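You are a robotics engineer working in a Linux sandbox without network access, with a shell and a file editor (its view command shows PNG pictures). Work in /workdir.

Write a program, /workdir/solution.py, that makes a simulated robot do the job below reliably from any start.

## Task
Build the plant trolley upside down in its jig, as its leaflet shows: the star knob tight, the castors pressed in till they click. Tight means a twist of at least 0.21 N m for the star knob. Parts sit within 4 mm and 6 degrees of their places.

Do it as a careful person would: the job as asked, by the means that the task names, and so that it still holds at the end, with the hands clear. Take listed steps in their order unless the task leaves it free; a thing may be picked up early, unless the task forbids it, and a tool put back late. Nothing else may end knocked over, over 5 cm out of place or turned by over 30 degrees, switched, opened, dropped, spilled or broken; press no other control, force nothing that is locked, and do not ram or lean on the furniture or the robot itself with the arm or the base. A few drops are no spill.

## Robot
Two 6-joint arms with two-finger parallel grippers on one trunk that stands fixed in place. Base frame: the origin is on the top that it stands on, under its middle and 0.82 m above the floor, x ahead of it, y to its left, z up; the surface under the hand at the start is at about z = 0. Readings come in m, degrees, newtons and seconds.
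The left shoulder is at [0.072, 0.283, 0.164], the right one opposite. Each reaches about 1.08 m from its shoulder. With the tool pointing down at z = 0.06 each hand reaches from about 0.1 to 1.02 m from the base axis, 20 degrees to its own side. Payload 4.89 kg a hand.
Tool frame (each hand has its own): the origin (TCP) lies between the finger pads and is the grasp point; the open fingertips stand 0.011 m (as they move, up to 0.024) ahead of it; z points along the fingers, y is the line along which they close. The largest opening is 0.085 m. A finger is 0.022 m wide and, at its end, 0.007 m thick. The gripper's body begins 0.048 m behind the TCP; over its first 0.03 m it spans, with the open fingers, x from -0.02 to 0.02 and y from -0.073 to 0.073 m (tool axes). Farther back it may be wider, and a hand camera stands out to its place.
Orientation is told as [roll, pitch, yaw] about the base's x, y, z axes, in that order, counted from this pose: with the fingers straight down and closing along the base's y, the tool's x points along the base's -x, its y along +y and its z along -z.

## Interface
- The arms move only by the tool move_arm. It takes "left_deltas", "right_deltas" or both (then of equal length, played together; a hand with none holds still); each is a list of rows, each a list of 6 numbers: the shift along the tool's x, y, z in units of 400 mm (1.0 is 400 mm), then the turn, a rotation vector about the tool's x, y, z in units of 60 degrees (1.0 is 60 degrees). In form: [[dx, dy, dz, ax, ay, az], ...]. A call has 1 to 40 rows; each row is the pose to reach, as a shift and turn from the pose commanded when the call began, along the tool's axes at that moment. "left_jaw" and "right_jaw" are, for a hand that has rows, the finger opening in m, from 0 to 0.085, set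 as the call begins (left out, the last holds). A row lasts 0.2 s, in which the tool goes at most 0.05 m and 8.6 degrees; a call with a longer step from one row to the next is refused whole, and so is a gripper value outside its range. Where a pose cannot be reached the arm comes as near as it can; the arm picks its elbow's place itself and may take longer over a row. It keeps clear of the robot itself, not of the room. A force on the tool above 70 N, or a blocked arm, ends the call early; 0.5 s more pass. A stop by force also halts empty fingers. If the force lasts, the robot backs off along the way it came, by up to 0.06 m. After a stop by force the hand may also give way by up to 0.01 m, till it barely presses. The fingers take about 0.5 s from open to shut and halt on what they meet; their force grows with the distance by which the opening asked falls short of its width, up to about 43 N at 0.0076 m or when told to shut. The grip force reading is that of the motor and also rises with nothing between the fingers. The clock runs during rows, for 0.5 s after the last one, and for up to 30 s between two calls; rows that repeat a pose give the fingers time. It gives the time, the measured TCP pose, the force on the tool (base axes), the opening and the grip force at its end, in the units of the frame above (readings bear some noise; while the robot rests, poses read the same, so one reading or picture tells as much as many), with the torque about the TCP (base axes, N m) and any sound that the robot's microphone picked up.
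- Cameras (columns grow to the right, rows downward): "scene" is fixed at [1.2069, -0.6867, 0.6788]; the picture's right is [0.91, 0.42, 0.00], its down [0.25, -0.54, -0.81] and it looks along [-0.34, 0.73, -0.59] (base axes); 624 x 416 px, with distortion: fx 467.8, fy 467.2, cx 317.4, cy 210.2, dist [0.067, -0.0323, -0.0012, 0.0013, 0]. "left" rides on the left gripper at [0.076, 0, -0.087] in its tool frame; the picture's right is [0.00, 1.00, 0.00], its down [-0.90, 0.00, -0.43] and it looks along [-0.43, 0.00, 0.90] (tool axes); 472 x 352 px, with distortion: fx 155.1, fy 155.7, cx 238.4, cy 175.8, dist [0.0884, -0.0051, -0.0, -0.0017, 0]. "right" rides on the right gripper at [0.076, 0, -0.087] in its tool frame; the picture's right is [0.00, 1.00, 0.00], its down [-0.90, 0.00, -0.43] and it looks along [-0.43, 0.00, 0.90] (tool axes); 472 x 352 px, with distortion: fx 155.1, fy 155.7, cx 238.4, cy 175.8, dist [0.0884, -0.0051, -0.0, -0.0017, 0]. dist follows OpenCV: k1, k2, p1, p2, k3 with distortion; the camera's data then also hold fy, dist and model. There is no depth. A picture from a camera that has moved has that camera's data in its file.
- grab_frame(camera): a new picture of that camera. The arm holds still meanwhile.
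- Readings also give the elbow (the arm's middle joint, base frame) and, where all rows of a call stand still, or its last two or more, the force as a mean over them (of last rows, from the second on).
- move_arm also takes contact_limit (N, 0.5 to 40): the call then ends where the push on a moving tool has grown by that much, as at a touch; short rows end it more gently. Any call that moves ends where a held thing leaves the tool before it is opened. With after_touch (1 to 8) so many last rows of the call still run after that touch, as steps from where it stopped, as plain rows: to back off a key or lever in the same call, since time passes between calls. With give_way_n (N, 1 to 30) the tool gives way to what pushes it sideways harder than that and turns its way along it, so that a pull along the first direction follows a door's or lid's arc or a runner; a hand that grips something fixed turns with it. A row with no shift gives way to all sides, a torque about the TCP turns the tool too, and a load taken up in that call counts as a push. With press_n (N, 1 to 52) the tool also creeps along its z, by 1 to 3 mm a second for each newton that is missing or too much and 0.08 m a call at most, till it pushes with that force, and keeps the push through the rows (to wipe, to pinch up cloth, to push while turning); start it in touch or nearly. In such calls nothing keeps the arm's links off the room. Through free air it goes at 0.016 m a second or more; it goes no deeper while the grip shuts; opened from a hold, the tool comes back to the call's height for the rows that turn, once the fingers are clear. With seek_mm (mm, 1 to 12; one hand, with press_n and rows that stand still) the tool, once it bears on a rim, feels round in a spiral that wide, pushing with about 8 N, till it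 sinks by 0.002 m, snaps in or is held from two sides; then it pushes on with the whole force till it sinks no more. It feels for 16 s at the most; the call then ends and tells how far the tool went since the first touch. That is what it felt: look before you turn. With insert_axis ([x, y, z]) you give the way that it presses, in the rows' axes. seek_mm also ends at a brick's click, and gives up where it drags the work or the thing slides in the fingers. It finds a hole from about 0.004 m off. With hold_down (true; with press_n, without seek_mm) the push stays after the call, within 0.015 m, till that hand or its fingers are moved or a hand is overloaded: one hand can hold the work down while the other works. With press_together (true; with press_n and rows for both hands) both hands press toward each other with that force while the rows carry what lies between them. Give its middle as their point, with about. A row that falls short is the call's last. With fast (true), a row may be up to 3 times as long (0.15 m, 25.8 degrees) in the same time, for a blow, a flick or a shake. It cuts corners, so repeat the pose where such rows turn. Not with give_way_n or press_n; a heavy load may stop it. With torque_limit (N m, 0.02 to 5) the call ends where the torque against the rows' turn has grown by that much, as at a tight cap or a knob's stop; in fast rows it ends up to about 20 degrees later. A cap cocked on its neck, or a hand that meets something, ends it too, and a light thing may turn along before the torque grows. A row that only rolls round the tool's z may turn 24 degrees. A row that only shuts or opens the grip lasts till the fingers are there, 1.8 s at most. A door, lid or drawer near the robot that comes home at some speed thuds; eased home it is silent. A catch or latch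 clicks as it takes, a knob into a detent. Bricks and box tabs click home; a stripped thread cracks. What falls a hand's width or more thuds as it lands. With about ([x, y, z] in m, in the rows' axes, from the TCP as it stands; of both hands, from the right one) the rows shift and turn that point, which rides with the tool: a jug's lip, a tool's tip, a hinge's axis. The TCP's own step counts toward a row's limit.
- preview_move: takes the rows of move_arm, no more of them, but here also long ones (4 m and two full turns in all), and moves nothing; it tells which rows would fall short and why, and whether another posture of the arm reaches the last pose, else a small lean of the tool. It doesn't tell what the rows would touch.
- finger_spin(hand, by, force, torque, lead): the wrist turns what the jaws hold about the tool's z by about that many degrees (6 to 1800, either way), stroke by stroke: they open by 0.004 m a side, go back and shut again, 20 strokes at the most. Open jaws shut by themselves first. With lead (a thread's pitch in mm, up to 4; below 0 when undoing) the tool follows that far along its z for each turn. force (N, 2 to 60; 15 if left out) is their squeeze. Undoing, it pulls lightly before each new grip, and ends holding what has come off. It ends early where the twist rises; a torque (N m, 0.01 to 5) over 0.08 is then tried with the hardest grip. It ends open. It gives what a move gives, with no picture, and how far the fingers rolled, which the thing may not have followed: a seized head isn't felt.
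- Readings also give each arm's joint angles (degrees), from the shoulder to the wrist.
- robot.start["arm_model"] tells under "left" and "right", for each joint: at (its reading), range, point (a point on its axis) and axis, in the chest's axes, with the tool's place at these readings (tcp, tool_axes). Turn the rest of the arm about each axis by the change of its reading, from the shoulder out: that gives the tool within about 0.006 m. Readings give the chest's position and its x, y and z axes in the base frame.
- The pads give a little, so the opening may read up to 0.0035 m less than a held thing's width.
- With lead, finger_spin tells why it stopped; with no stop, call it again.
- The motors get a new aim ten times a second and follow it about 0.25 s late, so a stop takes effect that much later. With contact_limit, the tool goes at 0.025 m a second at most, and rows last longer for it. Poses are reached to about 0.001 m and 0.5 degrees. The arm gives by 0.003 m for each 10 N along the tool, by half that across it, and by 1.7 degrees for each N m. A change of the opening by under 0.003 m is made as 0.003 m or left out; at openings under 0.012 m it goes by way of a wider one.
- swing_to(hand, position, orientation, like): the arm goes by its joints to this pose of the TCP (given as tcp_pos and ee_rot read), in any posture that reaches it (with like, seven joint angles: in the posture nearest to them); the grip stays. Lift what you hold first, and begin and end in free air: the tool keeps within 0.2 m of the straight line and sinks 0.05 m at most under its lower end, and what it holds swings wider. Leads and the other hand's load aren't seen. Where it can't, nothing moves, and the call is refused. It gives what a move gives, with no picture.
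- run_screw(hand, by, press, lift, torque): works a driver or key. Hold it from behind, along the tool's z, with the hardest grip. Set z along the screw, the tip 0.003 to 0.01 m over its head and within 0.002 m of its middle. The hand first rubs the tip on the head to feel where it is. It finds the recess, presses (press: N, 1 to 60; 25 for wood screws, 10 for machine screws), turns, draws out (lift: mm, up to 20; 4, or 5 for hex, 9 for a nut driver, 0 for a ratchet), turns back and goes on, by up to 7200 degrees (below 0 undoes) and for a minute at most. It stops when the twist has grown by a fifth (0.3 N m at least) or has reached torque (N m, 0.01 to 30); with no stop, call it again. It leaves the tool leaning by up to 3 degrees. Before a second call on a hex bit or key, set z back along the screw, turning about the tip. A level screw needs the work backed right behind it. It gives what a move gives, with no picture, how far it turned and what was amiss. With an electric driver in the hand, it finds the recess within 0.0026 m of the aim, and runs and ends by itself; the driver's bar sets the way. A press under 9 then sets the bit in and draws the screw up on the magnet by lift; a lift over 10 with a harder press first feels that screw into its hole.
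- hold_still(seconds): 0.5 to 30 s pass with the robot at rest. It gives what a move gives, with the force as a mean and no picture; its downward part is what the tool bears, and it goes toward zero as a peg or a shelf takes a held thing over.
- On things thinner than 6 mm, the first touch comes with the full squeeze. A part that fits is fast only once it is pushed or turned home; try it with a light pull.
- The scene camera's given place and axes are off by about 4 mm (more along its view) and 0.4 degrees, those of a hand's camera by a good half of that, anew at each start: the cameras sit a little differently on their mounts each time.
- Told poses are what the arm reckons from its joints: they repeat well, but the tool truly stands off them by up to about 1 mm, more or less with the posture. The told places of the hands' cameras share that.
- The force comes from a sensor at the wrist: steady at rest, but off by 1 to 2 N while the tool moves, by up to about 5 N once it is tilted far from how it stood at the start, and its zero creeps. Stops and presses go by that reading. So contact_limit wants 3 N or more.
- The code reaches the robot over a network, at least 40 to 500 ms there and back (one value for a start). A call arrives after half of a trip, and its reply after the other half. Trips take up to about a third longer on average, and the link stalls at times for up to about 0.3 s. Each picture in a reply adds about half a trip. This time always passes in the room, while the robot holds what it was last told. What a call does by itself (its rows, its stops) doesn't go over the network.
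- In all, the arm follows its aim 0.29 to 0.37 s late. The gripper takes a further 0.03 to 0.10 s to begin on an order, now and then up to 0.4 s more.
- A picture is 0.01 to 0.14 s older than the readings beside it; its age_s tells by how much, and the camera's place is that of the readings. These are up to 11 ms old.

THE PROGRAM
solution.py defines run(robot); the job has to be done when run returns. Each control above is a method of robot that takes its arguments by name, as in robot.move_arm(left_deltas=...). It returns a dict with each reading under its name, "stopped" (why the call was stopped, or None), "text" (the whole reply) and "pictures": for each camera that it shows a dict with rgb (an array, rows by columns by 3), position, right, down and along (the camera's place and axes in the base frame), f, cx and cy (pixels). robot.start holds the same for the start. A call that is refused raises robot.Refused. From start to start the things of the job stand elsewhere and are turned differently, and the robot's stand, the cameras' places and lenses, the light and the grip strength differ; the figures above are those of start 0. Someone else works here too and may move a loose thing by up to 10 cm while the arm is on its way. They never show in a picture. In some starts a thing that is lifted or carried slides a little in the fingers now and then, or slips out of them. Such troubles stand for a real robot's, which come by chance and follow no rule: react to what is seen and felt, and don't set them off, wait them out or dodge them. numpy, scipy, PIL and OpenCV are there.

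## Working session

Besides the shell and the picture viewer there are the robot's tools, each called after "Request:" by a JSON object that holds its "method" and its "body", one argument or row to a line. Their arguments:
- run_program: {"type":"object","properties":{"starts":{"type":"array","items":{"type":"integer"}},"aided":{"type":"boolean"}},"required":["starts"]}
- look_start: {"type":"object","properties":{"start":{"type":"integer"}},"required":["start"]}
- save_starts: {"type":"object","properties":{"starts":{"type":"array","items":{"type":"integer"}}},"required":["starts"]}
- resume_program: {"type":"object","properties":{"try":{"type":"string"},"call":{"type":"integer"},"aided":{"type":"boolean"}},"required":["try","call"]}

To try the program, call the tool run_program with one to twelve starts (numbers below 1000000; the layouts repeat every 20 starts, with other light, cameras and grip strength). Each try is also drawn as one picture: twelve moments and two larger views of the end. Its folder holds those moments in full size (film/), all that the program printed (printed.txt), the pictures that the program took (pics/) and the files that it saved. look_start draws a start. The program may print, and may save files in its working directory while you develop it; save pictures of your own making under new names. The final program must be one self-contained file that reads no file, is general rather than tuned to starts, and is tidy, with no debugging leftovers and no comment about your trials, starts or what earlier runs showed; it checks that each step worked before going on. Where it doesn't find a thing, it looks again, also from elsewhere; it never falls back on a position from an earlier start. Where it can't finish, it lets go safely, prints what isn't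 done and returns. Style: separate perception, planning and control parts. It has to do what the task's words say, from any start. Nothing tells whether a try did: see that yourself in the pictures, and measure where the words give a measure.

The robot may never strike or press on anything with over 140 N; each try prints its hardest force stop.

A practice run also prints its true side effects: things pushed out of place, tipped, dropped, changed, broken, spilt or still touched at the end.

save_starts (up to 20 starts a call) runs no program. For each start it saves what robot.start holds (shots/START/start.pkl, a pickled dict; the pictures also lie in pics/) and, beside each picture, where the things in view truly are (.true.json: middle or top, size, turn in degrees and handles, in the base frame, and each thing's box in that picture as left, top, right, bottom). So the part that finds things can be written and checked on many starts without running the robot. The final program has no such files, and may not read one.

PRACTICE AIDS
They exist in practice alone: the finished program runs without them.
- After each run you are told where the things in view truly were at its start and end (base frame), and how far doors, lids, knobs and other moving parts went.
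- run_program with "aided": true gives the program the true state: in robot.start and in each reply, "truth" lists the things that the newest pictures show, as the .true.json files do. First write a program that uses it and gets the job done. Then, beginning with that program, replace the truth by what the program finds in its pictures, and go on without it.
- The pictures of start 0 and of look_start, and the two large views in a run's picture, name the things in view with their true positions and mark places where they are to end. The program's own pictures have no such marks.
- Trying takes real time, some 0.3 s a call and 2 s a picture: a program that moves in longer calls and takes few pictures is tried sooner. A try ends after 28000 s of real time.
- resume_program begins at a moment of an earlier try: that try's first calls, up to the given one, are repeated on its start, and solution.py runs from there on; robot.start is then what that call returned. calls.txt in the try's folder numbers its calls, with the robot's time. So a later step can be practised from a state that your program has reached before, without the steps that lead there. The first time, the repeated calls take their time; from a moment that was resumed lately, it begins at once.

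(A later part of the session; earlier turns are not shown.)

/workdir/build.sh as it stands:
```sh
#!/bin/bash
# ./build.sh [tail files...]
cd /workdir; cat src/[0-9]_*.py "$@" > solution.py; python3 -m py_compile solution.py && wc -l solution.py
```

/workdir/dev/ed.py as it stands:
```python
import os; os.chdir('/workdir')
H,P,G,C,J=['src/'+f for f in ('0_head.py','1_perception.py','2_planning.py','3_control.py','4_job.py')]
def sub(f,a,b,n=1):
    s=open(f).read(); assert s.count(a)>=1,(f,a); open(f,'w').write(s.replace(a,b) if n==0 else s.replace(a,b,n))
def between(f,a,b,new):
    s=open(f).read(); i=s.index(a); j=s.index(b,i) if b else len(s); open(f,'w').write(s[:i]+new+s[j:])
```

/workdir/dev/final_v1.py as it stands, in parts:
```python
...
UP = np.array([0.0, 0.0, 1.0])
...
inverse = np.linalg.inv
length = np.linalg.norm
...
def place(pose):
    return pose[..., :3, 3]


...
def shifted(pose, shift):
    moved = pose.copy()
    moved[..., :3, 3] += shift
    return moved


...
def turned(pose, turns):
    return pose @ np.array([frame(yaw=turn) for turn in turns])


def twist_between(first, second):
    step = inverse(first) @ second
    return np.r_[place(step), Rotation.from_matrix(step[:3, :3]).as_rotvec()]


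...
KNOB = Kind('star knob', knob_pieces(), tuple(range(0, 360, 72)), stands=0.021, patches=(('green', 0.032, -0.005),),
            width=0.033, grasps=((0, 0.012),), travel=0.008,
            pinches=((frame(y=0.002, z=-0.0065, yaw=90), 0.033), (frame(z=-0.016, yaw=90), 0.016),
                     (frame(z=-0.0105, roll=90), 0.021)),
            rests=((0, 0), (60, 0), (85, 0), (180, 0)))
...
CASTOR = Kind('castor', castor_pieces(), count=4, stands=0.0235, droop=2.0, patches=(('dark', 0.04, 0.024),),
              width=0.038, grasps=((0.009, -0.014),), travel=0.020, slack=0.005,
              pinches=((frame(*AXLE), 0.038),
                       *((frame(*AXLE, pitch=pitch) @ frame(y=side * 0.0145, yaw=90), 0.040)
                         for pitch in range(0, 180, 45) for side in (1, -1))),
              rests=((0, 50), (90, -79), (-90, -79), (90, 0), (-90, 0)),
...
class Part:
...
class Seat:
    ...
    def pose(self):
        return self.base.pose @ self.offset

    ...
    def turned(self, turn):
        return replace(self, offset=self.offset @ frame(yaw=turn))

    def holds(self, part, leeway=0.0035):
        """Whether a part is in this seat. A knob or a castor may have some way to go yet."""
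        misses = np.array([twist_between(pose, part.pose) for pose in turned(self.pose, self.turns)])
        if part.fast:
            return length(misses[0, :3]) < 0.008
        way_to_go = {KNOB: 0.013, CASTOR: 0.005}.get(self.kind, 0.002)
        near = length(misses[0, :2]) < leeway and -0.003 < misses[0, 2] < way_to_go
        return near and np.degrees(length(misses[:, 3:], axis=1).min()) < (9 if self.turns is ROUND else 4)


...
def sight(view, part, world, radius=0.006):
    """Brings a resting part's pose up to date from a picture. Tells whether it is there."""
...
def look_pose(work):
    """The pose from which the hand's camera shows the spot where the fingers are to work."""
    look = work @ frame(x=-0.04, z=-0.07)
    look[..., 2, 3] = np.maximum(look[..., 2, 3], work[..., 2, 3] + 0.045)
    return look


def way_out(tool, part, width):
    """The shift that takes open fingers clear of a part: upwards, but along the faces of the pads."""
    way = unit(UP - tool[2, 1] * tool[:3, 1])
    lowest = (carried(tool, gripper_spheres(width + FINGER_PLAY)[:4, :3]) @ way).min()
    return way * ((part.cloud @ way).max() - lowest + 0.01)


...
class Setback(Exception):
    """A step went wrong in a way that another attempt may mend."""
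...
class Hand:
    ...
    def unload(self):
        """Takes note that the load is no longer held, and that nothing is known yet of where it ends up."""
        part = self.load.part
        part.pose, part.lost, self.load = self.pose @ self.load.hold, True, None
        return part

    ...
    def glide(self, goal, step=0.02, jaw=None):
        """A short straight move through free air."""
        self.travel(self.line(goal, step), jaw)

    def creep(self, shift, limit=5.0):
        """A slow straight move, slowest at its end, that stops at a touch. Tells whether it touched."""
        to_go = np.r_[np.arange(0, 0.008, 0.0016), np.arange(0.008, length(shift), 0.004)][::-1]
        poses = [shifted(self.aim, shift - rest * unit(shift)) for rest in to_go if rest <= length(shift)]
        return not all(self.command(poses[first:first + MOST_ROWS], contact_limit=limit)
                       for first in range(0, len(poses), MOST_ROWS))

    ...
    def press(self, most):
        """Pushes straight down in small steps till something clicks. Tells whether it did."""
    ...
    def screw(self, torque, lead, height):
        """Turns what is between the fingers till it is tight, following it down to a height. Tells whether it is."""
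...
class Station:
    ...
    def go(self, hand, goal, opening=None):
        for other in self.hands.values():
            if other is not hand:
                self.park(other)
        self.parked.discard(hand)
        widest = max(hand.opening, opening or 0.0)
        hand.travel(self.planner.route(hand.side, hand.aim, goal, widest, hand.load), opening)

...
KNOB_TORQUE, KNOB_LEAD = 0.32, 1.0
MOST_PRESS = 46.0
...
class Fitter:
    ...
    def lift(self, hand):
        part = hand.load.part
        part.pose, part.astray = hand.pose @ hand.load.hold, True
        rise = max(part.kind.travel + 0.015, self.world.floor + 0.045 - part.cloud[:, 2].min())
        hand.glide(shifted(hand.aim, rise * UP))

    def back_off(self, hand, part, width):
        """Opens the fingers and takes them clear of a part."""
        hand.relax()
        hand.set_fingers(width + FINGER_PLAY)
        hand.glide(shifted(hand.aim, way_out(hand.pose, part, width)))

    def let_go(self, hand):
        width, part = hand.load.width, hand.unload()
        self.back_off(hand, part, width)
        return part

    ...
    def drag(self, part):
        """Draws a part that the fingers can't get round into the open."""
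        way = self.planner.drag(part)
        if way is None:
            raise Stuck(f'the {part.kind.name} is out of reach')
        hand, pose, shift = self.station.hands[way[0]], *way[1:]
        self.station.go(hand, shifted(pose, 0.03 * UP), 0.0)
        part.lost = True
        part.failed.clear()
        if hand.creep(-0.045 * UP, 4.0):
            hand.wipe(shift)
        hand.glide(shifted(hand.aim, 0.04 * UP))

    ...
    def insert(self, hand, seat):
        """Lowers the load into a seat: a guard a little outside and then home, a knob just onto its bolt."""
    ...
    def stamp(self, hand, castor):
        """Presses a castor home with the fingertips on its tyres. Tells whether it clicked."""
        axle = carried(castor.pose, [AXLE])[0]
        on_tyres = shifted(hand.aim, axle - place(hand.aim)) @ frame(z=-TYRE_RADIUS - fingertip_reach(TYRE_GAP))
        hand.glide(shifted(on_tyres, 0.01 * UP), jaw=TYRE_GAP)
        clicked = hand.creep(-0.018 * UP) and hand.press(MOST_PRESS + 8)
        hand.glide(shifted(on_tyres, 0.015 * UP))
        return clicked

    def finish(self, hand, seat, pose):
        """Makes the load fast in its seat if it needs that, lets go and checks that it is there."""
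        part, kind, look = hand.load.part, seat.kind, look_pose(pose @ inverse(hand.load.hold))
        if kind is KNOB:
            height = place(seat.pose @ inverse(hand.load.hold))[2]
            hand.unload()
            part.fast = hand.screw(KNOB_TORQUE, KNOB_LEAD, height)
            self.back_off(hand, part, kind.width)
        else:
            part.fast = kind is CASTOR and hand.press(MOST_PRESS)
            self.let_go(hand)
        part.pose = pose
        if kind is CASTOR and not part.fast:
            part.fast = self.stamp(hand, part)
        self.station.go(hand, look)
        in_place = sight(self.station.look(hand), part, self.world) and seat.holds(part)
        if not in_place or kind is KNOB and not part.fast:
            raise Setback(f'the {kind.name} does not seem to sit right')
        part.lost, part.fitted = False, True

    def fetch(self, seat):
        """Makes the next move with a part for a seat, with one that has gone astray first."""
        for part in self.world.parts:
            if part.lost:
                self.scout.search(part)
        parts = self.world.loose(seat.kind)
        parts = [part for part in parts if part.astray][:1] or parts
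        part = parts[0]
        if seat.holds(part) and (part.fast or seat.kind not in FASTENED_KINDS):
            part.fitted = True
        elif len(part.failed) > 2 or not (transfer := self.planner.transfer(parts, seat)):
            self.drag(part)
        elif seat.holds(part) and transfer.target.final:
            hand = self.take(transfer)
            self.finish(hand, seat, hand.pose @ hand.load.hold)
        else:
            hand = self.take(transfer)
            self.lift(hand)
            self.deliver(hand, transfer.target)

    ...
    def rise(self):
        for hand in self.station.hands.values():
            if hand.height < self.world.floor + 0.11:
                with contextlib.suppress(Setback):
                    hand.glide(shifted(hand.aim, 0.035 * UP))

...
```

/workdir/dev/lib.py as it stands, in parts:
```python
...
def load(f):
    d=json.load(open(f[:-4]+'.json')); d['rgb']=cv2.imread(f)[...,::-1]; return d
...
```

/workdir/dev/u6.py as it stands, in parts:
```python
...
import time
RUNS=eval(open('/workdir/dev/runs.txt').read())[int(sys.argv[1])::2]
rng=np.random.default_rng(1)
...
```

```bash
cd /workdir; cat > solution.py <<'E'
import numpy as np
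from scipy.spatial.transform import Rotation
def run(robot):
    def show(r):
        print(r['left_tcp_pos'], r['left_ee_rot'], r['left_joint angles'], r['left_ft_force'], r.get('stopped'), [l for l in r['text'].splitlines() if not l.startswith(('right','left_','chest','time','left joints'))])
    r=robot.start; show(r)
    R=Rotation.from_euler('xyz',r['left_ee_rot'],degrees=True).as_matrix()@np.diag([-1,1,-1])
    d=R.T@np.array([0,0,0.012])/0.4
    print(robot.preview_move(left_deltas=[list(d*k)+[0,0,0] for k in range(1,9)])['text'])
    for k in range(7):
        show(robot.move_arm(left_deltas=[list(d)+[0,0,0]]))
E
cat dev/tail.py | head -50
```

```text
# ---------------- DEV ONLY ----------------
import pickle, time, traceback, sys
np.set_printoptions(precision=1, suppress=True, linewidth=200)
LOG = []
class G: robot = None; station = None; world = None
NAMES = {'studded beam': 'studded beam', 'cross beam': 'cross beam', 'washer': 'wide washer', 'star knob': 'star knob', 'end guard': 'end guard', 'socket': 'castor socket', 'castor': 'twin castor'}
class Rec:
    def __init__(s, r): s.r = r; s.start = r.start; s.n = 0; s.truth = []; s.t = 0; s.last = None; s.calls = open('trace.txt', 'w'); s.log = open('log.txt', 'w'); s.Refused = r.Refused
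    def __getattr__(s, name):
        def call(**kw):
            o = getattr(s.r, name)(**kw); s.n += 1
            if name == 'grab_frame':
                s.truth = o.get('truth', []); print(s.n, name, kw, file=s.calls); return o
            s.t = o['time']; s.last = o
            side = kw.get('hand') or ('left' if 'left_deltas' in kw else 'right')
            extra = [l[:170] for l in o['text'].split('\n') if l and not l.startswith(('left_', 'right_', 'chest', 'time', 'left joints', 'right joints', 'truth')) and 'as much as was asked' not in l]
            k = {a: (len(b) if 'deltas' in a else round(b, 4) if isinstance(b, float) else b) for a, b in kw.items() if a != 'insert_axis'}
            print(s.n, '%.1f' % s.t, name, k, o[side + '_tcp_pos'], o[side + '_ee_rot'], 'F', o[side + '_ft_force'], 'T', o[side + '_torque'], 'w', o[side + '_width'], 'j7', o[side + '_joint angles'][6], extra or '', file=s.calls, flush=True)
            odd = [e for e in extra if not any(w in e for w in ('force on the tool changed', 'sank and bears', 'strokes', 'camera', 'picture', 'stops so far', 'hardest press'))]
            if odd: say('   !', name, odd, loud=any(not any(w in e for w in ('since the first touch', 'fingers rolled', 'heard: snap', 'rose to the torque')) for e in odd))
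            return o
        return call
def say(*a, loud=False):
    for f in [G.robot.log] + [sys.stdout] * bool(loud): print('[%d %.0f]' % (G.robot.n, G.robot.t), *a, flush=True, file=f)
def mm(v): return np.round(np.asarray(v) * 1000, 1)
def nearest_truth(kind, pose):
    ts = [t for t in G.robot.truth if t['name'] == NAMES.get(kind.name)]
    return min(ts, key=lambda t: length(np.array(t['centre']) - Part(kind, pose).middle), default=None)
def truth_gap(kind, pose):
    t = nearest_truth(kind, pose)
    if t is None: return None
    d = np.array(t['centre']) - Part(kind, pose).middle - (0, 0, 0.006 * (kind is STUDDED_BEAM))
    return d, 0 if kind.turns is ROUND or kind is KNOB else (t['yaw'] - heading(pose) + 180 / len(kind.turns)) % (360 / len(kind.turns)) - 180 / len(kind.turns), t['tilt'] - tilt(pose)
def vs_truth(kind, pose):
    g = truth_gap(kind, pose)
    return '' if g is None else 'true-est %s dyaw %.0f dtilt %.0f' % (mm(g[0]), g[1], g[2])
def off(kind, pose):
    g = truth_gap(kind, pose); return g is not None and (length(g[0]) > 0.0045 or abs(g[1]) > 4 or abs(g[2]) > 4)
def wrap(cls, name):
    def deco(f):
        old = getattr(cls, name); setattr(cls, name, lambda self, *a, **k: f(old, self, *a, **k))
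    return deco
def wrapf(name):
    def deco(f):
        old = globals()[name]; globals()[name] = lambda *a, **k: f(old, *a, **k)
    return deco
def dump_part(p): return (p.kind.name, p.pose.copy(), p.fitted)
def pstr(pose): return '%s yaw %.0f tilt %.0f' % (mm(place(pose)), heading(pose), tilt(pose))
```

Request:
{"method": "resume_program", "body": {
  "try": "030_start2011",
  "call": 343
}}

```text
start 2011: the program ran to its end; ended at 952 s after 8 calls; force stops 0; side effects: none; picture: runs/038_start2011/film.png
truly, at the start (base frame, m): cross beam middle [0.855, -0.125, 0.024], turned -180.0 degrees; wide washer middle [0.95, 0.2, 0.026], turned 90.0 degrees; end guard middle [0.926, -0.295, 0.021], turned 180.0 degrees; castor socket middle [0.955, 0.305, 0.027], turned 90.0 degrees; end guard middle [0.93, -0.203, 0.021], turned 90.0 degrees; castor socket middle [0.955, 0.365, 0.027], turned 90.0 degrees; end guard middle [0.82, -0.299, 0.021], turned -90.0 degrees; castor socket middle [0.955, 0.425, 0.027], turned 90.0 degrees; end guard middle [0.816, -0.207, 0.021], turned 180.0 degrees; castor socket middle [0.955, 0.485, 0.027], turned 90.0 degrees; star knob middle [0.76, 0.2, 0.023], turned 90.0 degrees; twin castor middle [0.755, 0.354, 0.049], turned 90.0 degrees; twin castor middle [0.755, 0.469, 0.049], turned 90.0 degrees; twin castor middle [0.84, 0.354, 0.049], turned 90.0 degrees; twin castor middle [0.84, 0.469, 0.049], turned 90.0 degrees; wooden dowel middle [0.416, 0.385, 0.007], turned -91.0 degrees
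truly, at the end (base frame, m): cross beam middle [0.852, 0.089, 0.024], turned -179.0 degrees; wide washer middle [0.851, 0.09, 0.037], turned 75.0 degrees; end guard middle [0.852, -0.03, 0.03], turned -90.0 degrees; castor socket middle [0.968, 0.09, 0.032], turned 72.0 degrees; end guard middle [0.732, 0.088, 0.03], turned -179.0 degrees; castor socket middle [0.852, -0.026, 0.032], turned 75.0 degrees; end guard middle [0.852, 0.209, 0.03], turned 90.0 degrees; castor socket middle [0.852, 0.206, 0.032], turned 73.0 degrees; end guard middle [0.972, 0.091, 0.03], turned 1.0 degrees; castor socket middle [0.736, 0.088, 0.032], turned 60.0 degrees; star knob middle [0.852, 0.089, 0.049], turned 61.0 degrees; twin castor middle [0.752, 0.354, 0.049], turned 90.0 degrees; twin castor middle [0.954, 0.09, 0.059], turned -178.0 degrees; twin castor middle [0.837, 0.354, 0.049], turned 90.0 degrees; twin castor middle [0.837, 0.469, 0.049], turned 90.0 degrees; studded beam middle [0.852, 0.089, 0.03], turned 90.0 degrees
[0.9477, 0.0897, 0.0864] [0.4, 23.8, -178.3] [13.8, 61.8, 0.0, 42.5, 127.4, 95.8, -165.8] [-1.1, -1.1, 1.9] None []
every row is in reach
[0.9446, 0.0876, 0.0926] [0.8, 22.8, -178.1] [13.8, 61.4, 0.0, 41.9, 125.4, 95.2, -165.5] [-0.2, -0.2, 1.5] None []
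[0.9442, 0.0875, 0.1045] [0.8, 22.7, -178.1] [13.8, 60.8, 0.0, 41.2, 124.1, 95.2, -165.5] [-1.2, -0.3, 1.3] None []
[0.9444, 0.0875, 0.1166] [0.8, 22.7, -178.1] [13.8, 60.3, 0.0, 40.3, 122.8, 95.2, -165.5] [-0.8, -0.1, 2.1] None []
[0.9451, 0.0875, 0.1289] [0.8, 22.7, -178.1] [13.8, 60.0, 0.0, 39.1, 121.3, 95.2, -165.5] [-0.6, -0.8, 2.5] None []
[0.945, 0.0875, 0.1409] [0.8, 22.8, -178.1] [13.8, 59.6, 0.0, 38.1, 119.9, 95.2, -165.5] [-0.5, -0.7, 2.3] None []
[0.945, 0.0877, 0.1528] [0.8, 22.7, -178.1] [13.8, 59.3, 0.0, 37.0, 118.5, 95.2, -165.5] [-0.8, -0.3, 1.8] None []
[0.9455, 0.0873, 0.1646] [0.8, 22.7, -178.1] [13.8, 59.2, 0.0, 35.5, 116.8, 95.2, -165.5] [-0.1, -0.2, 1.9] None []
```

```bash
cd /workdir; cat > /tmp/e1.py <<'E'
import sys; sys.path.insert(0,'/workdir/dev')
from ed import *
sub(C,'''    def creep(self, shift, limit=5.0):''','''    def retreat(self, goal):
        """Draws back from a touch into free air, where the pose shows again what is commanded."""
        with contextlib.suppress(Setback):
            self.glide(goal)
        self.aim = self.pose.copy()

    def creep(self, shift, limit=5.0):''')
sub(J,'''        hand.glide(shifted(hand.aim, way_out(hand.pose, part, width)))''','''        hand.retreat(shifted(hand.aim, way_out(hand.pose, part, width)))''')
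sub(J,'''        hand.glide(shifted(hand.aim, 0.04 * UP))''','''        hand.retreat(shifted(hand.aim, 0.04 * UP))''')
sub(J,'''        hand.glide(shifted(on_tyres, 0.015 * UP))''','''        hand.retreat(shifted(on_tyres, 0.015 * UP))''')
sub(J,'''                with contextlib.suppress(Setback):
                    hand.glide(shifted(hand.aim, 0.035 * UP))''','''                hand.retreat(shifted(hand.aim, 0.035 * UP))''')
sub(J,'''        part.pose, part.astray = hand.pose @ hand.load.hold, True''','''        part.pose, part.astray, part.fast = hand.pose @ hand.load.hold, True, False''')
between(J,'''    def finish(self''','''    def fetch(self''','''    def finish(self, hand, seat, pose):
        """Makes the load fast in its seat if it needs that and lets go. A click or a look has to show it is there."""
        part, kind, look = hand.load.part, seat.kind, look_pose(pose @ inverse(hand.load.hold))
        if kind is KNOB:
            height = place(seat.pose @ inverse(hand.load.hold))[2]
            hand.unload()
            part.fast = hand.screw(KNOB_TORQUE, KNOB_LEAD, height)
            self.back_off(hand, part, kind.width)
        else:
            part.fast = kind is CASTOR and hand.press(MOST_PRESS)
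            self.let_go(hand)
        part.pose = pose
        if kind is CASTOR and (part.fast or self.stamp(hand, part)):
            part.fast, part.lost = True, False
        else:
            self.station.go(hand, look)
            part.lost = not (sight(self.station.look(hand), part, self.world) and seat.holds(part))
        if part.lost or kind is KNOB and not part.fast:
            raise Setback(f'the {kind.name} does not seem to sit right')
        part.fitted = True

''')
sub(H,'''        misses = np.array([twist_between(pose, part.pose) for pose in turned(self.pose, self.turns)])
        if part.fast:
            return length(misses[0, :3]) < 0.008
''','''        if part.fast:
            return length(part.middle - Part(self.kind, self.pose).middle) < 0.012
        misses = np.array([twist_between(pose, part.pose) for pose in turned(self.pose, self.turns)])
''')
E
python3 /tmp/e1.py; ./build.sh; python3 dev/unused.py; awk 'length>120' solution.py; diff dev/final_v1.py solution.py
```

```text
2019 solution.py
once: ['__post_init__']
411d410
<         misses = np.array([twist_between(pose, part.pose) for pose in turned(self.pose, self.turns)])
413c412,413
<             return length(misses[0, :3]) < 0.008
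---
>             return length(part.middle - Part(self.kind, self.pose).middle) < 0.012
>         misses = np.array([twist_between(pose, part.pose) for pose in turned(self.pose, self.turns)])
1551a1552,1557
>     def retreat(self, goal):
>         """Draws back from a touch into free air, where the pose shows again what is commanded."""
>         with contextlib.suppress(Setback):
>             self.glide(goal)
>         self.aim = self.pose.copy()
> 
1803c1809
<         part.pose, part.astray = hand.pose @ hand.load.hold, True
---
>         part.pose, part.astray, part.fast = hand.pose @ hand.load.hold, True, False
1811c1817
<         hand.glide(shifted(hand.aim, way_out(hand.pose, part, width)))
---
>         hand.retreat(shifted(hand.aim, way_out(hand.pose, part, width)))
1834c1840
<         hand.glide(shifted(hand.aim, 0.04 * UP))
---
>         hand.retreat(shifted(hand.aim, 0.04 * UP))
1885c1891
<         hand.glide(shifted(on_tyres, 0.015 * UP))
---
>         hand.retreat(shifted(on_tyres, 0.015 * UP))
1889c1895
<         """Makes the load fast in its seat if it needs that, lets go and checks that it is there."""
---
>         """Makes the load fast in its seat if it needs that and lets go. A click or a look has to show it is there."""
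1900,1904c1906,1911
<         if kind is CASTOR and not part.fast:
<             part.fast = self.stamp(hand, part)
<         self.station.go(hand, look)
<         in_place = sight(self.station.look(hand), part, self.world) and seat.holds(part)
<         if not in_place or kind is KNOB and not part.fast:
---
>         if kind is CASTOR and (part.fast or self.stamp(hand, part)):
>             part.fast, part.lost = True, False
>         else:
>             self.station.go(hand, look)
>             part.lost = not (sight(self.station.look(hand), part, self.world) and seat.holds(part))
>         if part.lost or kind is KNOB and not part.fast:
1906c1913
<         part.lost, part.fitted = False, True
---
>         part.fitted = True
1944,1945c1951
<                 with contextlib.suppress(Setback):
<                     hand.glide(shifted(hand.aim, 0.035 * UP))
---
>                 hand.retreat(shifted(hand.aim, 0.035 * UP))
```

```bash
cd /workdir; cat > /tmp/e2.py <<'E'
import sys; sys.path.insert(0,'/workdir/dev')
from ed import *
between(C,'''    def retreat(self''','''    def creep(self''','''    def retreat(self, goal):
        """Draws back from a touch. Only in free air does the pose show what is commanded, so it may take two moves."""
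        for _ in range(2):
            if length(place(goal) - place(self.pose)) > 0.002:
                with contextlib.suppress(Setback):
                    self.glide(goal)
                self.aim = self.pose.copy()

''')
between(J,'''        part.pose = pose
        if kind is CASTOR and (part.fast''','''    def fetch(self''','''        part.pose = pose
        if kind is CASTOR and (part.fast or self.stamp(hand, part)):
            part.fast, part.lost, part.fitted = True, False, True
        self.station.go(hand, look)
        if not part.fitted:
            part.lost = not (sight(self.station.look(hand), part, self.world) and seat.holds(part))
            if part.lost or kind is KNOB and not part.fast:
                raise Setback(f'the {kind.name} does not seem to sit right')
            part.fitted = True

''')
E
python3 /tmp/e2.py; ./build.sh; python3 dev/unused.py; awk 'length>120' solution.py; cp solution.py dev/final_v2.py; md5sum solution.py
```

```text
2021 solution.py
once: ['__post_init__']
79f574f113a3348fb966444207139695  solution.py
```

Request:
{"method": "run_program", "body": {
  "starts": [2031,2013,2014,2015]
}}

```text
start 2031: the program ran to its end; ended at 888 s after 398 calls; force stops 0; side effects: none; picture: runs/039_start2031/film.png
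truly, at the start (base frame, m): cross beam middle [0.855, -0.125, 0.024], turned 180.0 degrees; wide washer middle [0.95, 0.2, 0.026], turned 90.0 degrees; end guard middle [0.926, -0.295, 0.021], turned 180.0 degrees; castor socket middle [0.955, 0.305, 0.027], turned 90.0 degrees; end guard middle [0.93, -0.204, 0.021], turned 90.0 degrees; castor socket middle [0.955, 0.365, 0.027], turned 90.0 degrees; end guard middle [0.82, -0.299, 0.021], turned -90.0 degrees; castor socket middle [0.955, 0.425, 0.027], turned 90.0 degrees; end guard middle [0.816, -0.207, 0.021], turned 180.0 degrees; castor socket middle [0.955, 0.485, 0.027], turned 90.0 degrees; star knob middle [0.76, 0.2, 0.023], turned 90.0 degrees; twin castor middle [0.755, 0.354, 0.049], turned 90.0 degrees; twin castor middle [0.755, 0.469, 0.049], turned 90.0 degrees; twin castor middle [0.84, 0.354, 0.049], turned 90.0 degrees; twin castor middle [0.84, 0.469, 0.049], turned 90.0 degrees; trolley leaflet middle [0.582, 0.074, 0.133], turned 91.0 degrees
truly, at the end (base frame, m): cross beam middle [0.853, 0.088, 0.024], turned -180.0 degrees; wide washer middle [0.853, 0.088, 0.038], turned 83.0 degrees; end guard middle [0.854, -0.032, 0.03], turned -90.0 degrees; castor socket middle [0.854, -0.029, 0.032], turned 72.0 degrees; end guard middle [0.734, 0.087, 0.03], turned -180.0 degrees; castor socket middle [0.969, 0.089, 0.032], turned 72.0 degrees; end guard middle [0.853, 0.208, 0.03], turned 90.0 degrees; castor socket middle [0.853, 0.204, 0.032], turned 71.0 degrees; end guard middle [0.973, 0.089, 0.03], turned 0.0 degrees; castor socket middle [0.737, 0.088, 0.032], turned 62.0 degrees; star knob middle [0.853, 0.088, 0.049], turned 74.0 degrees; twin castor middle [0.854, -0.015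, 0.059], turned 90.0 degrees; twin castor middle [0.956, 0.088, 0.059], turned -179.0 degrees; twin castor middle [0.724, 0.087, 0.059], turned -179.0 degrees; twin castor middle [0.853, 0.217, 0.059], turned 90.0 degrees; shelf pin middle [0.667, -0.415, 0.005], turned 31.0 degrees
truly, parts that move: island left top drawer slides from 0 (shut) to 351 (open) mm: 0 at the start, 0 to 0 on the way, 0 at the end; island right top drawer slides from 0 (shut) to 351 (open) mm: 0 at the start, 0 to 0 on the way, 0 at the end
Trying again: the fingers missed the washer.
The trolley is built.

start 2013: the program ran to its end; ended at 888 s after 401 calls; force stops 0; side effects: none; picture: runs/039_start2013/film.png
truly, at the start (base frame, m): cross beam middle [0.855, -0.125, 0.024], turned 180.0 degrees; wide washer middle [0.95, 0.2, 0.026], turned 90.0 degrees; end guard middle [0.926, -0.295, 0.021], turned 180.0 degrees; castor socket middle [0.955, 0.305, 0.027], turned 90.0 degrees; end guard middle [0.93, -0.204, 0.021], turned 90.0 degrees; castor socket middle [0.955, 0.365, 0.027], turned 90.0 degrees; end guard middle [0.82, -0.299, 0.021], turned -90.0 degrees; castor socket middle [0.955, 0.425, 0.027], turned 90.0 degrees; end guard middle [0.816, -0.207, 0.021], turned 180.0 degrees; castor socket middle [0.955, 0.485, 0.027], turned 90.0 degrees; star knob middle [0.76, 0.2, 0.023], turned 90.0 degrees; twin castor middle [0.755, 0.354, 0.049], turned 90.0 degrees; twin castor middle [0.755, 0.469, 0.049], turned 90.0 degrees; twin castor middle [0.84, 0.354, 0.049], turned 90.0 degrees; twin castor middle [0.84, 0.469, 0.049], turned 90.0 degrees; blue cordless driver chuck middle [0.306, 0.637, 0.027], turned to -0.0 degrees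 (shut 0.0, open 360.0)
truly, at the end (base frame, m): cross beam middle [0.853, 0.09, 0.024], turned -180.0 degrees; wide washer middle [0.854, 0.09, 0.037], turned 75.0 degrees; end guard middle [0.854, -0.03, 0.03], turned -90.0 degrees; castor socket middle [0.854, -0.026, 0.032], turned 74.0 degrees; end guard middle [0.734, 0.09, 0.03], turned -180.0 degrees; castor socket middle [0.969, 0.09, 0.032], turned 75.0 degrees; end guard middle [0.854, 0.209, 0.03], turned 90.0 degrees; castor socket middle [0.853, 0.206, 0.032], turned 76.0 degrees; end guard middle [0.973, 0.09, 0.03], turned 0.0 degrees; castor socket middle [0.738, 0.09, 0.032], turned 63.0 degrees; star knob middle [0.854, 0.09, 0.049], turned 79.0 degrees; twin castor middle [0.724, 0.09, 0.059], turned 179.0 degrees; twin castor middle [0.956, 0.09, 0.059], turned -179.0 degrees; twin castor middle [0.854, -0.013, 0.059], turned 91.0 degrees; twin castor middle [0.854, 0.219, 0.059], turned 91.0 degrees; shelf pin middle [0.667, -0.415, 0.005], turned 31.0 degrees
truly, parts that move: blue cordless driver chuck turns from 0 (shut) to 360 (open) degrees: -0 at the start, -0 to -0 on the way, -0 at the end; island left top drawer slides from 0 (shut) to 351 (open) mm: 0 at the start, 0 to 0 on the way, 0 at the end; island right top drawer slides from 0 (shut) to 351 (open) mm: 0 at the start, 0 to 0 on the way, 0 at the end
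Trying again: the end guard slipped out.
Trying again: the castor slid in the fingers.
The trolley is built.

start 2014: the program ran to its end; ended at 975 s after 391 calls; force stops 0; side effects: none; picture: runs/039_start2014/film.png
truly, at the start (base frame, m): cross beam middle [0.855, -0.125, 0.024], turned 180.0 degrees; wide washer middle [0.95, 0.2, 0.026], turned 90.0 degrees; end guard middle [0.926, -0.295, 0.021], turned 180.0 degrees; castor socket middle [0.955, 0.305, 0.027], turned 90.0 degrees; end guard middle [0.93, -0.204, 0.021], turned 90.0 degrees; castor socket middle [0.955, 0.365, 0.027], turned 90.0 degrees; end guard middle [0.82, -0.299, 0.021], turned -90.0 degrees; castor socket middle [0.955, 0.425, 0.027], turned 90.0 degrees; end guard middle [0.816, -0.207, 0.021], turned 180.0 degrees; castor socket middle [0.955, 0.485, 0.027], turned 90.0 degrees; star knob middle [0.76, 0.2, 0.023], turned 90.0 degrees; twin castor middle [0.755, 0.354, 0.049], turned 90.0 degrees; twin castor middle [0.755, 0.469, 0.049], turned 90.0 degrees; twin castor middle [0.84, 0.354, 0.049], turned 90.0 degrees; twin castor middle [0.84, 0.469, 0.049], turned 90.0 degrees; wooden dowel middle [0.416, 0.385, 0.007], turned -91.0 degrees
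truly, at the end (base frame, m): cross beam middle [0.855, 0.09, 0.024], turned -179.0 degrees; wide washer middle [0.854, 0.09, 0.037], turned 69.0 degrees; end guard middle [0.855, -0.029, 0.03], turned -90.0 degrees; castor socket middle [0.855, -0.026, 0.032], turned 74.0 degrees; end guard middle [0.735, 0.089, 0.03], turned -179.0 degrees; castor socket middle [0.971, 0.092, 0.032], turned 59.0 degrees; end guard middle [0.854, 0.21, 0.03], turned 90.0 degrees; castor socket middle [0.854, 0.206, 0.032], turned 77.0 degrees; end guard middle [0.974, 0.092, 0.03], turned 0.0 degrees; castor socket middle [0.739, 0.089, 0.032], turned 55.0 degrees; star knob middle [0.855, 0.09, 0.049], turned 63.0 degrees; twin castor middle [0.855, -0.012, 0.059], turned 90.0 degrees; twin castor middle [0.958, 0.092, 0.059], turned -179.0 degrees; twin castor middle [0.726, 0.089, 0.059], turned -179.0 degrees; twin castor middle [0.855, 0.22, 0.059], turned 90.0 degrees; shelf pin middle [0.667, -0.415, 0.005], turned 31.0 degrees
truly, parts that move: island left top drawer slides from 0 (shut) to 351 (open) mm: 0 at the start, 0 to 0 on the way, 0 at the end; island right top drawer slides from 0 (shut) to 351 (open) mm: 0 at the start, 0 to 0 on the way, 0 at the end
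Trying again: the socket slipped out.
The trolley is built.

start 2015: the program ran to its end; ended at 1000 s after 465 calls; force stops 0; side effects: none; picture: runs/039_start2015/film.png
truly, at the start (base frame, m): cross beam middle [0.855, -0.125, 0.024], turned 180.0 degrees; wide washer middle [0.95, 0.2, 0.026], turned 90.0 degrees; end guard middle [0.926, -0.295, 0.021], turned 180.0 degrees; castor socket middle [0.955, 0.305, 0.027], turned 90.0 degrees; end guard middle [0.93, -0.204, 0.021], turned 90.0 degrees; castor socket middle [0.955, 0.365, 0.027], turned 90.0 degrees; end guard middle [0.82, -0.299, 0.021], turned -90.0 degrees; castor socket middle [0.955, 0.425, 0.027], turned 90.0 degrees; end guard middle [0.816, -0.207, 0.021], turned 180.0 degrees; castor socket middle [0.955, 0.485, 0.027], turned 90.0 degrees; star knob middle [0.76, 0.2, 0.023], turned 90.0 degrees; twin castor middle [0.755, 0.354, 0.049], turned 90.0 degrees; twin castor middle [0.755, 0.469, 0.049], turned 90.0 degrees; twin castor middle [0.84, 0.354, 0.049], turned 90.0 degrees; twin castor middle [0.84, 0.469, 0.049], turned 90.0 degrees; wooden dowel middle [0.416, 0.385, 0.007], turned -91.0 degrees
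truly, at the end (base frame, m): cross beam middle [0.855, 0.089, 0.024], turned -180.0 degrees; wide washer middle [0.855, 0.089, 0.037], turned 76.0 degrees; end guard middle [0.856, -0.03, 0.03], turned -90.0 degrees; castor socket middle [0.856, -0.027, 0.032], turned 55.0 degrees; end guard middle [0.736, 0.088, 0.03], turned -180.0 degrees; castor socket middle [0.856, 0.205, 0.032], turned 72.0 degrees; end guard middle [0.855, 0.209, 0.03], turned 90.0 degrees; castor socket middle [0.971, 0.09, 0.032], turned 76.0 degrees; end guard middle [0.975, 0.09, 0.03], turned 1.0 degrees; castor socket middle [0.74, 0.088, 0.032], turned 56.0 degrees; star knob middle [0.856, 0.089, 0.049], turned 67.0 degrees; twin castor middle [0.856, -0.014, 0.059], turned 90.0 degrees; twin castor middle [0.855, 0.218, 0.059], turned 91.0 degrees; twin castor middle [0.726, 0.088, 0.059], turned -179.0 degrees; twin castor middle [0.958, 0.09, 0.059], turned -179.0 degrees; shelf pin middle [0.667, -0.415, 0.005], turned 31.0 degrees
truly, parts that move: island left top drawer slides from 0 (shut) to 351 (open) mm: 0 at the start, 0 to 0 on the way, 0 at the end; island right top drawer slides from 0 (shut) to 351 (open) mm: 0 at the start, 0 to 0 on the way, 0 at the end
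Trying again: the right hand was stopped on its way.
Trying again: the left hand was stopped on its way.
Trying again: the end guard slipped out.
Trying again: the castor slid in the fingers.
The trolley is built.
```

View /workdir/runs/039_start2015/film.png

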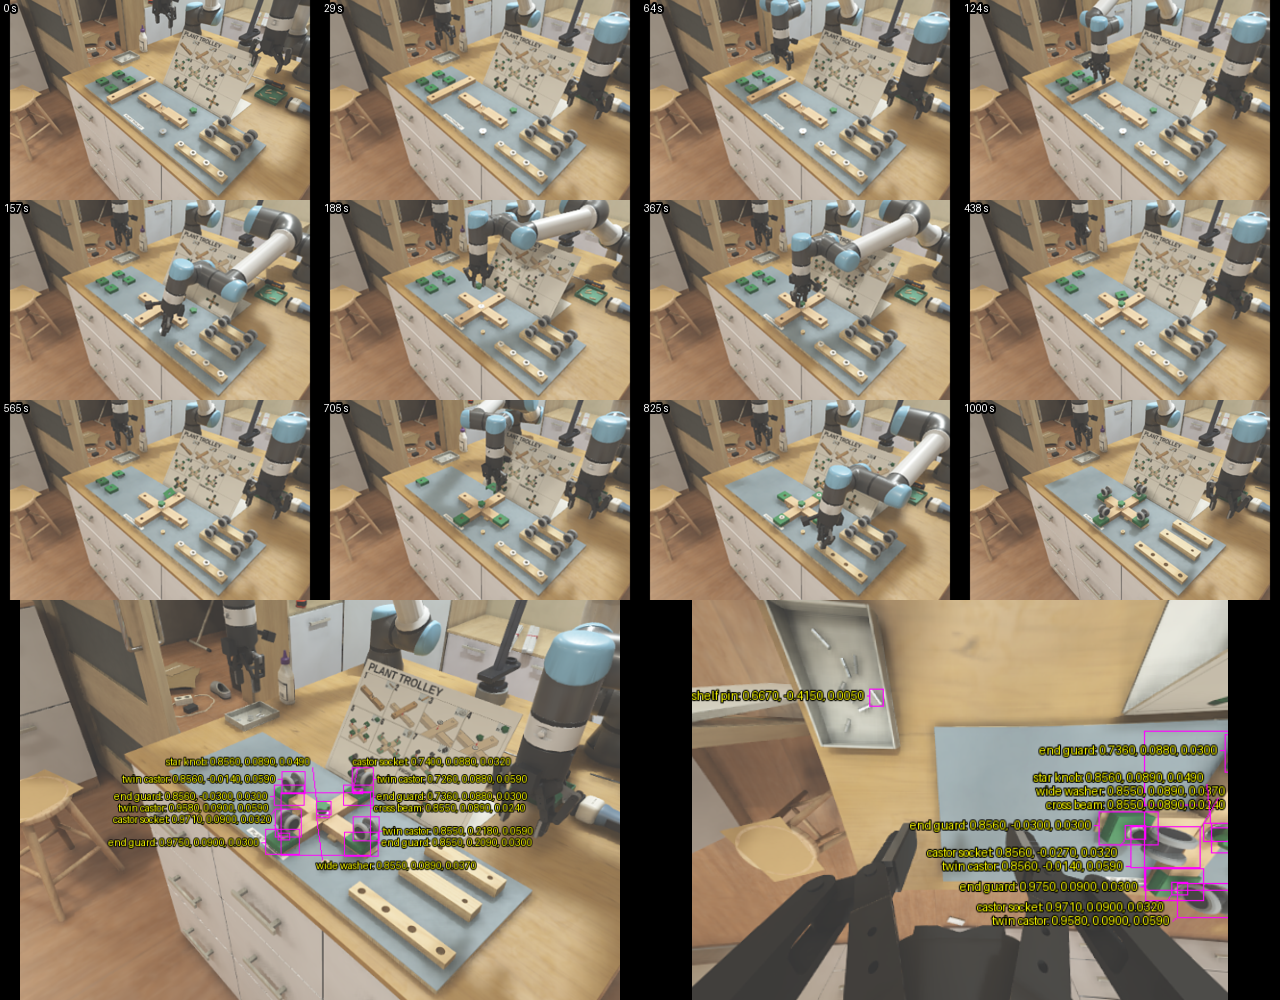

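```bash
cd /workdir; cat runs/039_start2015/printed.txt; ls runs/039_start2015/pics | awk -F_ '{printf "%s ",$0} END{print ""}' | tr ' ' '\n' | grep png | tr '\n' ' ' | cut -c1-2500; echo; awk '{printf "%s:%s:%s ", $1,$2,substr($4,1,1)} END{print ""}' runs/039_start2015/calls.txt | cut -c1-4000
```

```text
Trying again: the right hand was stopped on its way.
Trying again: the left hand was stopped on its way.
Trying again: the end guard slipped out.
Trying again: the castor slid in the fingers.
The trolley is built.
000_left.png 000_right.png 000_scene.png 004_right.png 008_left.png 010_left.png 012_left.png 016_left.png 018_left.png 022_right.png 025_right.png 029_right.png 032_right.png 034_right.png 038_left.png 041_left.png 043_left.png 048_right.png 054_right.png 058_right.png 066_right.png 071_left.png 077_left.png 080_left.png 088_left.png 092_left.png 097_left.png 101_left.png 118_left.png 121_right.png 127_right.png 133_left.png 136_left.png 140_left.png 142_left.png 144_left.png 148_right.png 153_right.png 156_right.png 164_left.png 169_left.png 173_left.png 176_left.png 180_right.png 182_right.png 184_right.png 187_left.png 193_left.png 197_left.png 200_left.png 203_left.png 205_left.png 207_left.png 211_right.png 216_right.png 219_right.png 226_left.png 232_left.png 236_left.png 245_left.png 250_right.png 255_right.png 258_right.png 265_left.png 271_left.png 275_left.png 284_left.png 287_right.png 292_right.png 296_right.png 305_right.png 307_right.png 312_right.png 315_right.png 326_right.png 330_left.png 335_left.png 338_left.png 345_left.png 347_left.png 353_left.png 356_left.png 363_left.png 365_left.png 370_left.png 373_left.png 380_left.png 382_left.png 388_left.png 391_left.png 398_left.png 400_left.png 405_left.png 410_left.png 413_left.png 430_left.png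 435_left.png 438_left.png 455_left.png 460_left.png 464_left.png 480_left.png 485_left.png 488_left.png 

1:2.4:m 2:5.5:m 3:5.6:g 4:8.7:m 5:11.8:m 6:11.9:g 7:14.0:m 8:14.0:g 9:15.9:m 10:16.0:g 11:20.8:m 12:22.0:m 13:22.1:g 14:24.7:m 15:24.8:g 16:28.8:m 17:32.7:m 18:32.8:g 19:35.4:m 20:35.5:g 21:58.3:m 22:60.1:m 23:60.2:g 24:63.8:m 25:63.8:g 26:67.4:m 27:67.4:g 28:71.7:m 29:76.0:m 30:76.1:g 31:79.6:m 32:79.7:g 33:83.2:m 34:83.3:g 35:116.8:m 36:121.5:m 37:122.8:m 38:122.8:g 39:124.2:m 40:127.1:m 41:128.6:m 42:129.8:m 43:129.9:g 44:131.3:m 45:133.2:m 46:133.2:g 47:134.6:m 48:135.5:m 49:138.6:m 50:139.9:m 51:140.9:m 52:142.1:m 53:142.2:g 54:147.3:m 55:148.5:m 56:153.1:m 57:153.2:g 58:154.7:m 59:156.9:m 60:158.3:m 61:159.4:m 62:159.5:g 63:160.7:m 64:162.2:m 65:162.2:g 66:163.8:m 67:164.7:m 68:166.7:m 69:168.0:m 70:168.8:m 71:170.0:m 72:170.1:g 73:175.0:m 74:177.9:m 75:177.9:g 76:179.8:m 77:182.3:m 78:183.8:m 79:185.0:m 80:185.1:g 81:186.5:m 82:188.2:m 83:188.3:g 84:189.8:m 85:190.7:m 86:192.2:m 87:200.8:m 88:265.3:f 89:266.8:m 90:329.4:f 91:330.2:m 92:366.8:f 93:367.9:m 94:369.0:m 95:370.9:m 96:370.9:g 97:380.7:m 98:382.6:m 99:382.6:g 100:384.2:m 101:386.7:m 102:388.2:m 103:389.4:m 104:389.5:g 105:390.9:m 106:393.1:m 107:394.2:m 108:396.7:m 109:399.8:m 110:399.8:g 111:404.6:m 112:405.9:m 113:405.9:g 114:411.5:m 115:413.4:m 116:413.5:g 117:417.0:m 118:417.1:g 119:420.6:m 120:420.7:g 121:437.7:m 122:441.5:m 123:441.6:g 124:443.1:m 125:445.6:m 126:447.1:m 127:448.4:m 128:448.4:g 129:449.8:m 130:450.9:m 131:450.9:g 132:452.5:m 133:454.4:m 134:455.7:m 135:456.7:m 136:460.7:m 137:464.4:m 138:464.5:g 139:466.0:m 140:469.2:m 141:470.7:m 142:471.9:m 143:472.0:g 144:473.6:m 145:474.7:m 146:476.8:m 147:476.9:g 148:481.6:m 149:482.9:m 150:482.9:g 151:487.1:m 152:490.5:m 153:490.6:g 154:494.1:m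 155:494.2:g 156:497.7:m 157:497.8:g 158:507.4:m 159:510.6:m 160:510.7:g 161:512.2:m 162:514.5:m 163:516.0:m 164:517.1:m 165:517.1:g 166:518.5:m 167:520.0:m 168:521.9:m 169:522.0:g 170:526.7:m 171:528.0:m 172:528.1:g 173:533.4:m 174:535.3:m 175:535.4:g 176:538.9:m 177:539.0:g 178:542.5:m 179:542.6:g 180:565.2:m 181:569.7:m 182:569.7:g 183:571.3:m 184:573.8:m 185:575.3:m 186:576.5:m 187:576.6:g 188:578.0:m 189:580.5:m 190:580.6:g 191:583.0:m 192:584.8:m 193:586.2:m 194:587.3:m 195:591.7:m 196:594.8:m 197:594.9:g 198:596.4:m 199:598.7:m 200:600.2:m 201:601.5:m 202:601.5:g 203:602.9:m 204:607.6:m 205:612.3:m 206:612.4:g 207:613.9:m 208:614.8:m 209:617.6:m 210:618.5:m 211:619.6:m 212:620.8:m 213:621.7:m 214:622.8:m 215:622.9:g 216:633.8:m 217:635.7:m 218:638.8:m 219:638.8:g 220:640.4:m 221:642.9:m 222:644.4:m 223:645.6:m 224:645.7:g 225:647.1:m 226:649.2:m 227:649.2:g 228:650.8:m 229:652.4:m 230:653.7:m 231:654.7:m 232:658.1:m 233:661.4:m 234:661.5:g 235:663.0:m 236:665.5:m 237:667.0:m 238:668.3:m 239:668.3:g 240:669.7:m 241:674.4:m 242:676.1:m 243:676.1:g 244:678.2:m 245:679.1:m 246:681.8:m 247:682.6:m 248:683.7:m 249:685.0:m 250:686.1:m 251:687.2:m 252:687.2:g 253:690.6:m 254:693.8:m 255:693.8:g 256:695.4:m 257:697.9:m 258:699.3:m 259:700.6:m 260:700.7:g 261:702.0:m 262:705.1:m 263:705.2:g 264:706.8:m 265:707.6:m 266:710.3:m 267:711.2:m 268:712.3:m 269:713.6:m 270:714.6:m 271:716.6:m 272:716.6:g 273:719.7:m 274:719.7:g 275:721.3:m 276:723.8:m 277:725.0:m 278:726.1:m 279:726.2:g 280:727.5:m 281:730.8:m 282:730.9:g 283:732.3:m 284:733.1:m 285:734.6:m 286:738.4:m 287:739.2:m 288:740.3:m 289:742.0:m 290:743.1:m 291:744.2:m 292:744.2:g 293:748.2:m 294:752.9:m 295:754.4:m 296:754.5:g 297:756.0:m 298:758.1:m 299:759.6:m 300:760.8:m 301:760.9:g 302:762.3:m 303:765.4:m 304:765.4:g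 305:767.0:m 306:767.9:m 307:771.0:m 308:772.3:m 309:773.2:m 310:774.2:m 311:774.3:g 312:777.2:m 313:777.3:g 314:778.9:m 315:781.1:m 316:782.4:m 317:783.7:m 318:783.8:g 319:785.1:m 320:786.8:m 321:786.9:g 322:788.3:m 323:789.1:m 324:791.7:m 325:793.0:m 326:793.9:m 327:795.1:m 328:795.1:g 329:798.1:m 330:798.1:g 331:799.7:m 332:802.0:m 333:803.2:m 334:804.3:m 335:804.4:g 336:805.7:m 337:809.7:m 338:809.7:g 339:811.4:m 340:812.3:m 341:814.9:m 342:816.2:m 343:817.1:m 344:818.1:m 345:818.2:g 346:82
```

```bash
cd /workdir; cat > solution.py <<'E'
def run(robot):
    r=robot.start
    print(r.get('stopped'), r['left_width'], r['right_width'], r['left_ft_force'], r['right_ft_force'], [l for l in r['text'].splitlines() if not l.startswith(('right','left','chest','time'))])
E
```

```text
(no output)
```

Request:
{"method": "resume_program", "body": {
  "try": "039_start2015",
  "call": 106
}}

```text
start 2015: the program ran to its end; ended at 393 s after 0 calls; force stops 0; side effects: none; picture: runs/040_start2015/film.png
truly, at the start (base frame, m): cross beam middle [0.855, -0.125, 0.024], turned 180.0 degrees; wide washer middle [0.95, 0.2, 0.026], turned 90.0 degrees; end guard middle [0.926, -0.295, 0.021], turned 180.0 degrees; castor socket middle [0.955, 0.305, 0.027], turned 90.0 degrees; end guard middle [0.93, -0.204, 0.021], turned 90.0 degrees; castor socket middle [0.955, 0.365, 0.027], turned 90.0 degrees; end guard middle [0.82, -0.299, 0.021], turned -90.0 degrees; castor socket middle [0.955, 0.425, 0.027], turned 90.0 degrees; end guard middle [0.816, -0.207, 0.021], turned 180.0 degrees; castor socket middle [0.955, 0.485, 0.027], turned 90.0 degrees; star knob middle [0.76, 0.2, 0.023], turned 90.0 degrees; twin castor middle [0.755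, 0.354, 0.049], turned 90.0 degrees; twin castor middle [0.755, 0.469, 0.049], turned 90.0 degrees; twin castor middle [0.84, 0.354, 0.049], turned 90.0 degrees; twin castor middle [0.84, 0.469, 0.049], turned 90.0 degrees; wooden dowel middle [0.416, 0.385, 0.007], turned -91.0 degrees
truly, at the end (base frame, m): cross beam middle [0.855, 0.089, 0.024], turned -179.0 degrees; wide washer middle [0.855, 0.089, 0.037], turned 76.0 degrees; end guard middle [0.926, -0.295, 0.021], turned 180.0 degrees; castor socket middle [0.955, 0.305, 0.027], turned 90.0 degrees; end guard middle [0.93, -0.204, 0.021], turned 90.0 degrees; castor socket middle [0.955, 0.365, 0.027], turned 90.0 degrees; end guard middle [0.82, -0.299, 0.021], turned -90.0 degrees; castor socket middle [0.955, 0.425, 0.027], turned 90.0 degrees; end guard middle [0.783, 0.014, 0.021], turned -112.0 degrees; castor socket middle [0.955, 0.485, 0.027], turned 90.0 degrees; star knob middle [0.855, 0.09, 0.049], turned 67.0 degrees; twin castor middle [0.755, 0.354, 0.049], turned 90.0 degrees; twin castor middle [0.755, 0.469, 0.049], turned 90.0 degrees; twin castor middle [0.84, 0.354, 0.049], turned 90.0 degrees; twin castor middle [0.84, 0.469, 0.049], turned 90.0 degrees; studded beam middle [0.855, 0.09, 0.03], turned 90.0 degrees
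truly, parts that move: island left top drawer slides from 0 (shut) to 351 (open) mm: 0 at the start, 0 to 0 on the way, 0 at the end
stopped in row 8 (right hand): the held thing left the tool; the commanded pose is now the measured one 0.0481 0.0403 [-0.2, -0.2, -0.2] [-0.1, 0.6, 0.7] ['stopped in row 8 (right hand): the held thing left the tool; the commanded pose is now the measured one']
```

Request:
{"method": "resume_program", "body": {
  "try": "039_start2015",
  "call": 145
}}

```text
start 2015: the program ran to its end; ended at 474 s after 0 calls; force stops 0; side effects: none; picture: runs/041_start2015/film.png
truly, at the start (base frame, m): cross beam middle [0.855, -0.125, 0.024], turned 180.0 degrees; wide washer middle [0.95, 0.2, 0.026], turned 90.0 degrees; end guard middle [0.926, -0.295, 0.021], turned 180.0 degrees; castor socket middle [0.955, 0.305, 0.027], turned 90.0 degrees; end guard middle [0.93, -0.204, 0.021], turned 90.0 degrees; castor socket middle [0.955, 0.365, 0.027], turned 90.0 degrees; end guard middle [0.82, -0.299, 0.021], turned -90.0 degrees; castor socket middle [0.955, 0.425, 0.027], turned 90.0 degrees; end guard middle [0.816, -0.207, 0.021], turned 180.0 degrees; castor socket middle [0.955, 0.485, 0.027], turned 90.0 degrees; star knob middle [0.76, 0.2, 0.023], turned 90.0 degrees; twin castor middle [0.755, 0.354, 0.049], turned 90.0 degrees; twin castor middle [0.755, 0.469, 0.049], turned 90.0 degrees; twin castor middle [0.84, 0.354, 0.049], turned 90.0 degrees; twin castor middle [0.84, 0.469, 0.049], turned 90.0 degrees; wooden dowel middle [0.416, 0.385, 0.007], turned -91.0 degrees
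truly, at the end (base frame, m): cross beam middle [0.855, 0.089, 0.024], turned -179.0 degrees; wide washer middle [0.855, 0.089, 0.037], turned 76.0 degrees; end guard middle [0.926, -0.295, 0.021], turned 180.0 degrees; castor socket middle [0.955, 0.305, 0.027], turned 90.0 degrees; end guard middle [0.93, -0.204, 0.021], turned 90.0 degrees; castor socket middle [0.955, 0.365, 0.027], turned 90.0 degrees; end guard middle [0.82, -0.299, 0.021], turned -90.0 degrees; castor socket middle [0.955, 0.425, 0.027], turned 90.0 degrees; end guard middle [0.76, -0.3, 0.021], turned 179.0 degrees; castor socket middle [0.955, 0.485, 0.027], turned 90.0 degrees; star knob middle [0.855, 0.09, 0.049], turned 67.0 degrees; twin castor middle [0.755, 0.354, 0.049], turned 90.0 degrees; twin castor middle [0.755, 0.469, 0.049], turned 90.0 degrees; twin castor middle [0.84, 0.354, 0.049], turned 90.0 degrees; twin castor middle [0.84, 0.469, 0.049], turned 90.0 degrees; studded beam middle [0.855, 0.09, 0.03], turned 90.0 degrees
None 0.0 0.0648 [0.2, 1.4, -0.2] [0.0, 1.2, 0.2] []
```

```bash
cd /workdir; ./build.sh; md5sum solution.py
```

```text
2021 solution.py
79f574f113a3348fb966444207139695  solution.py
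```

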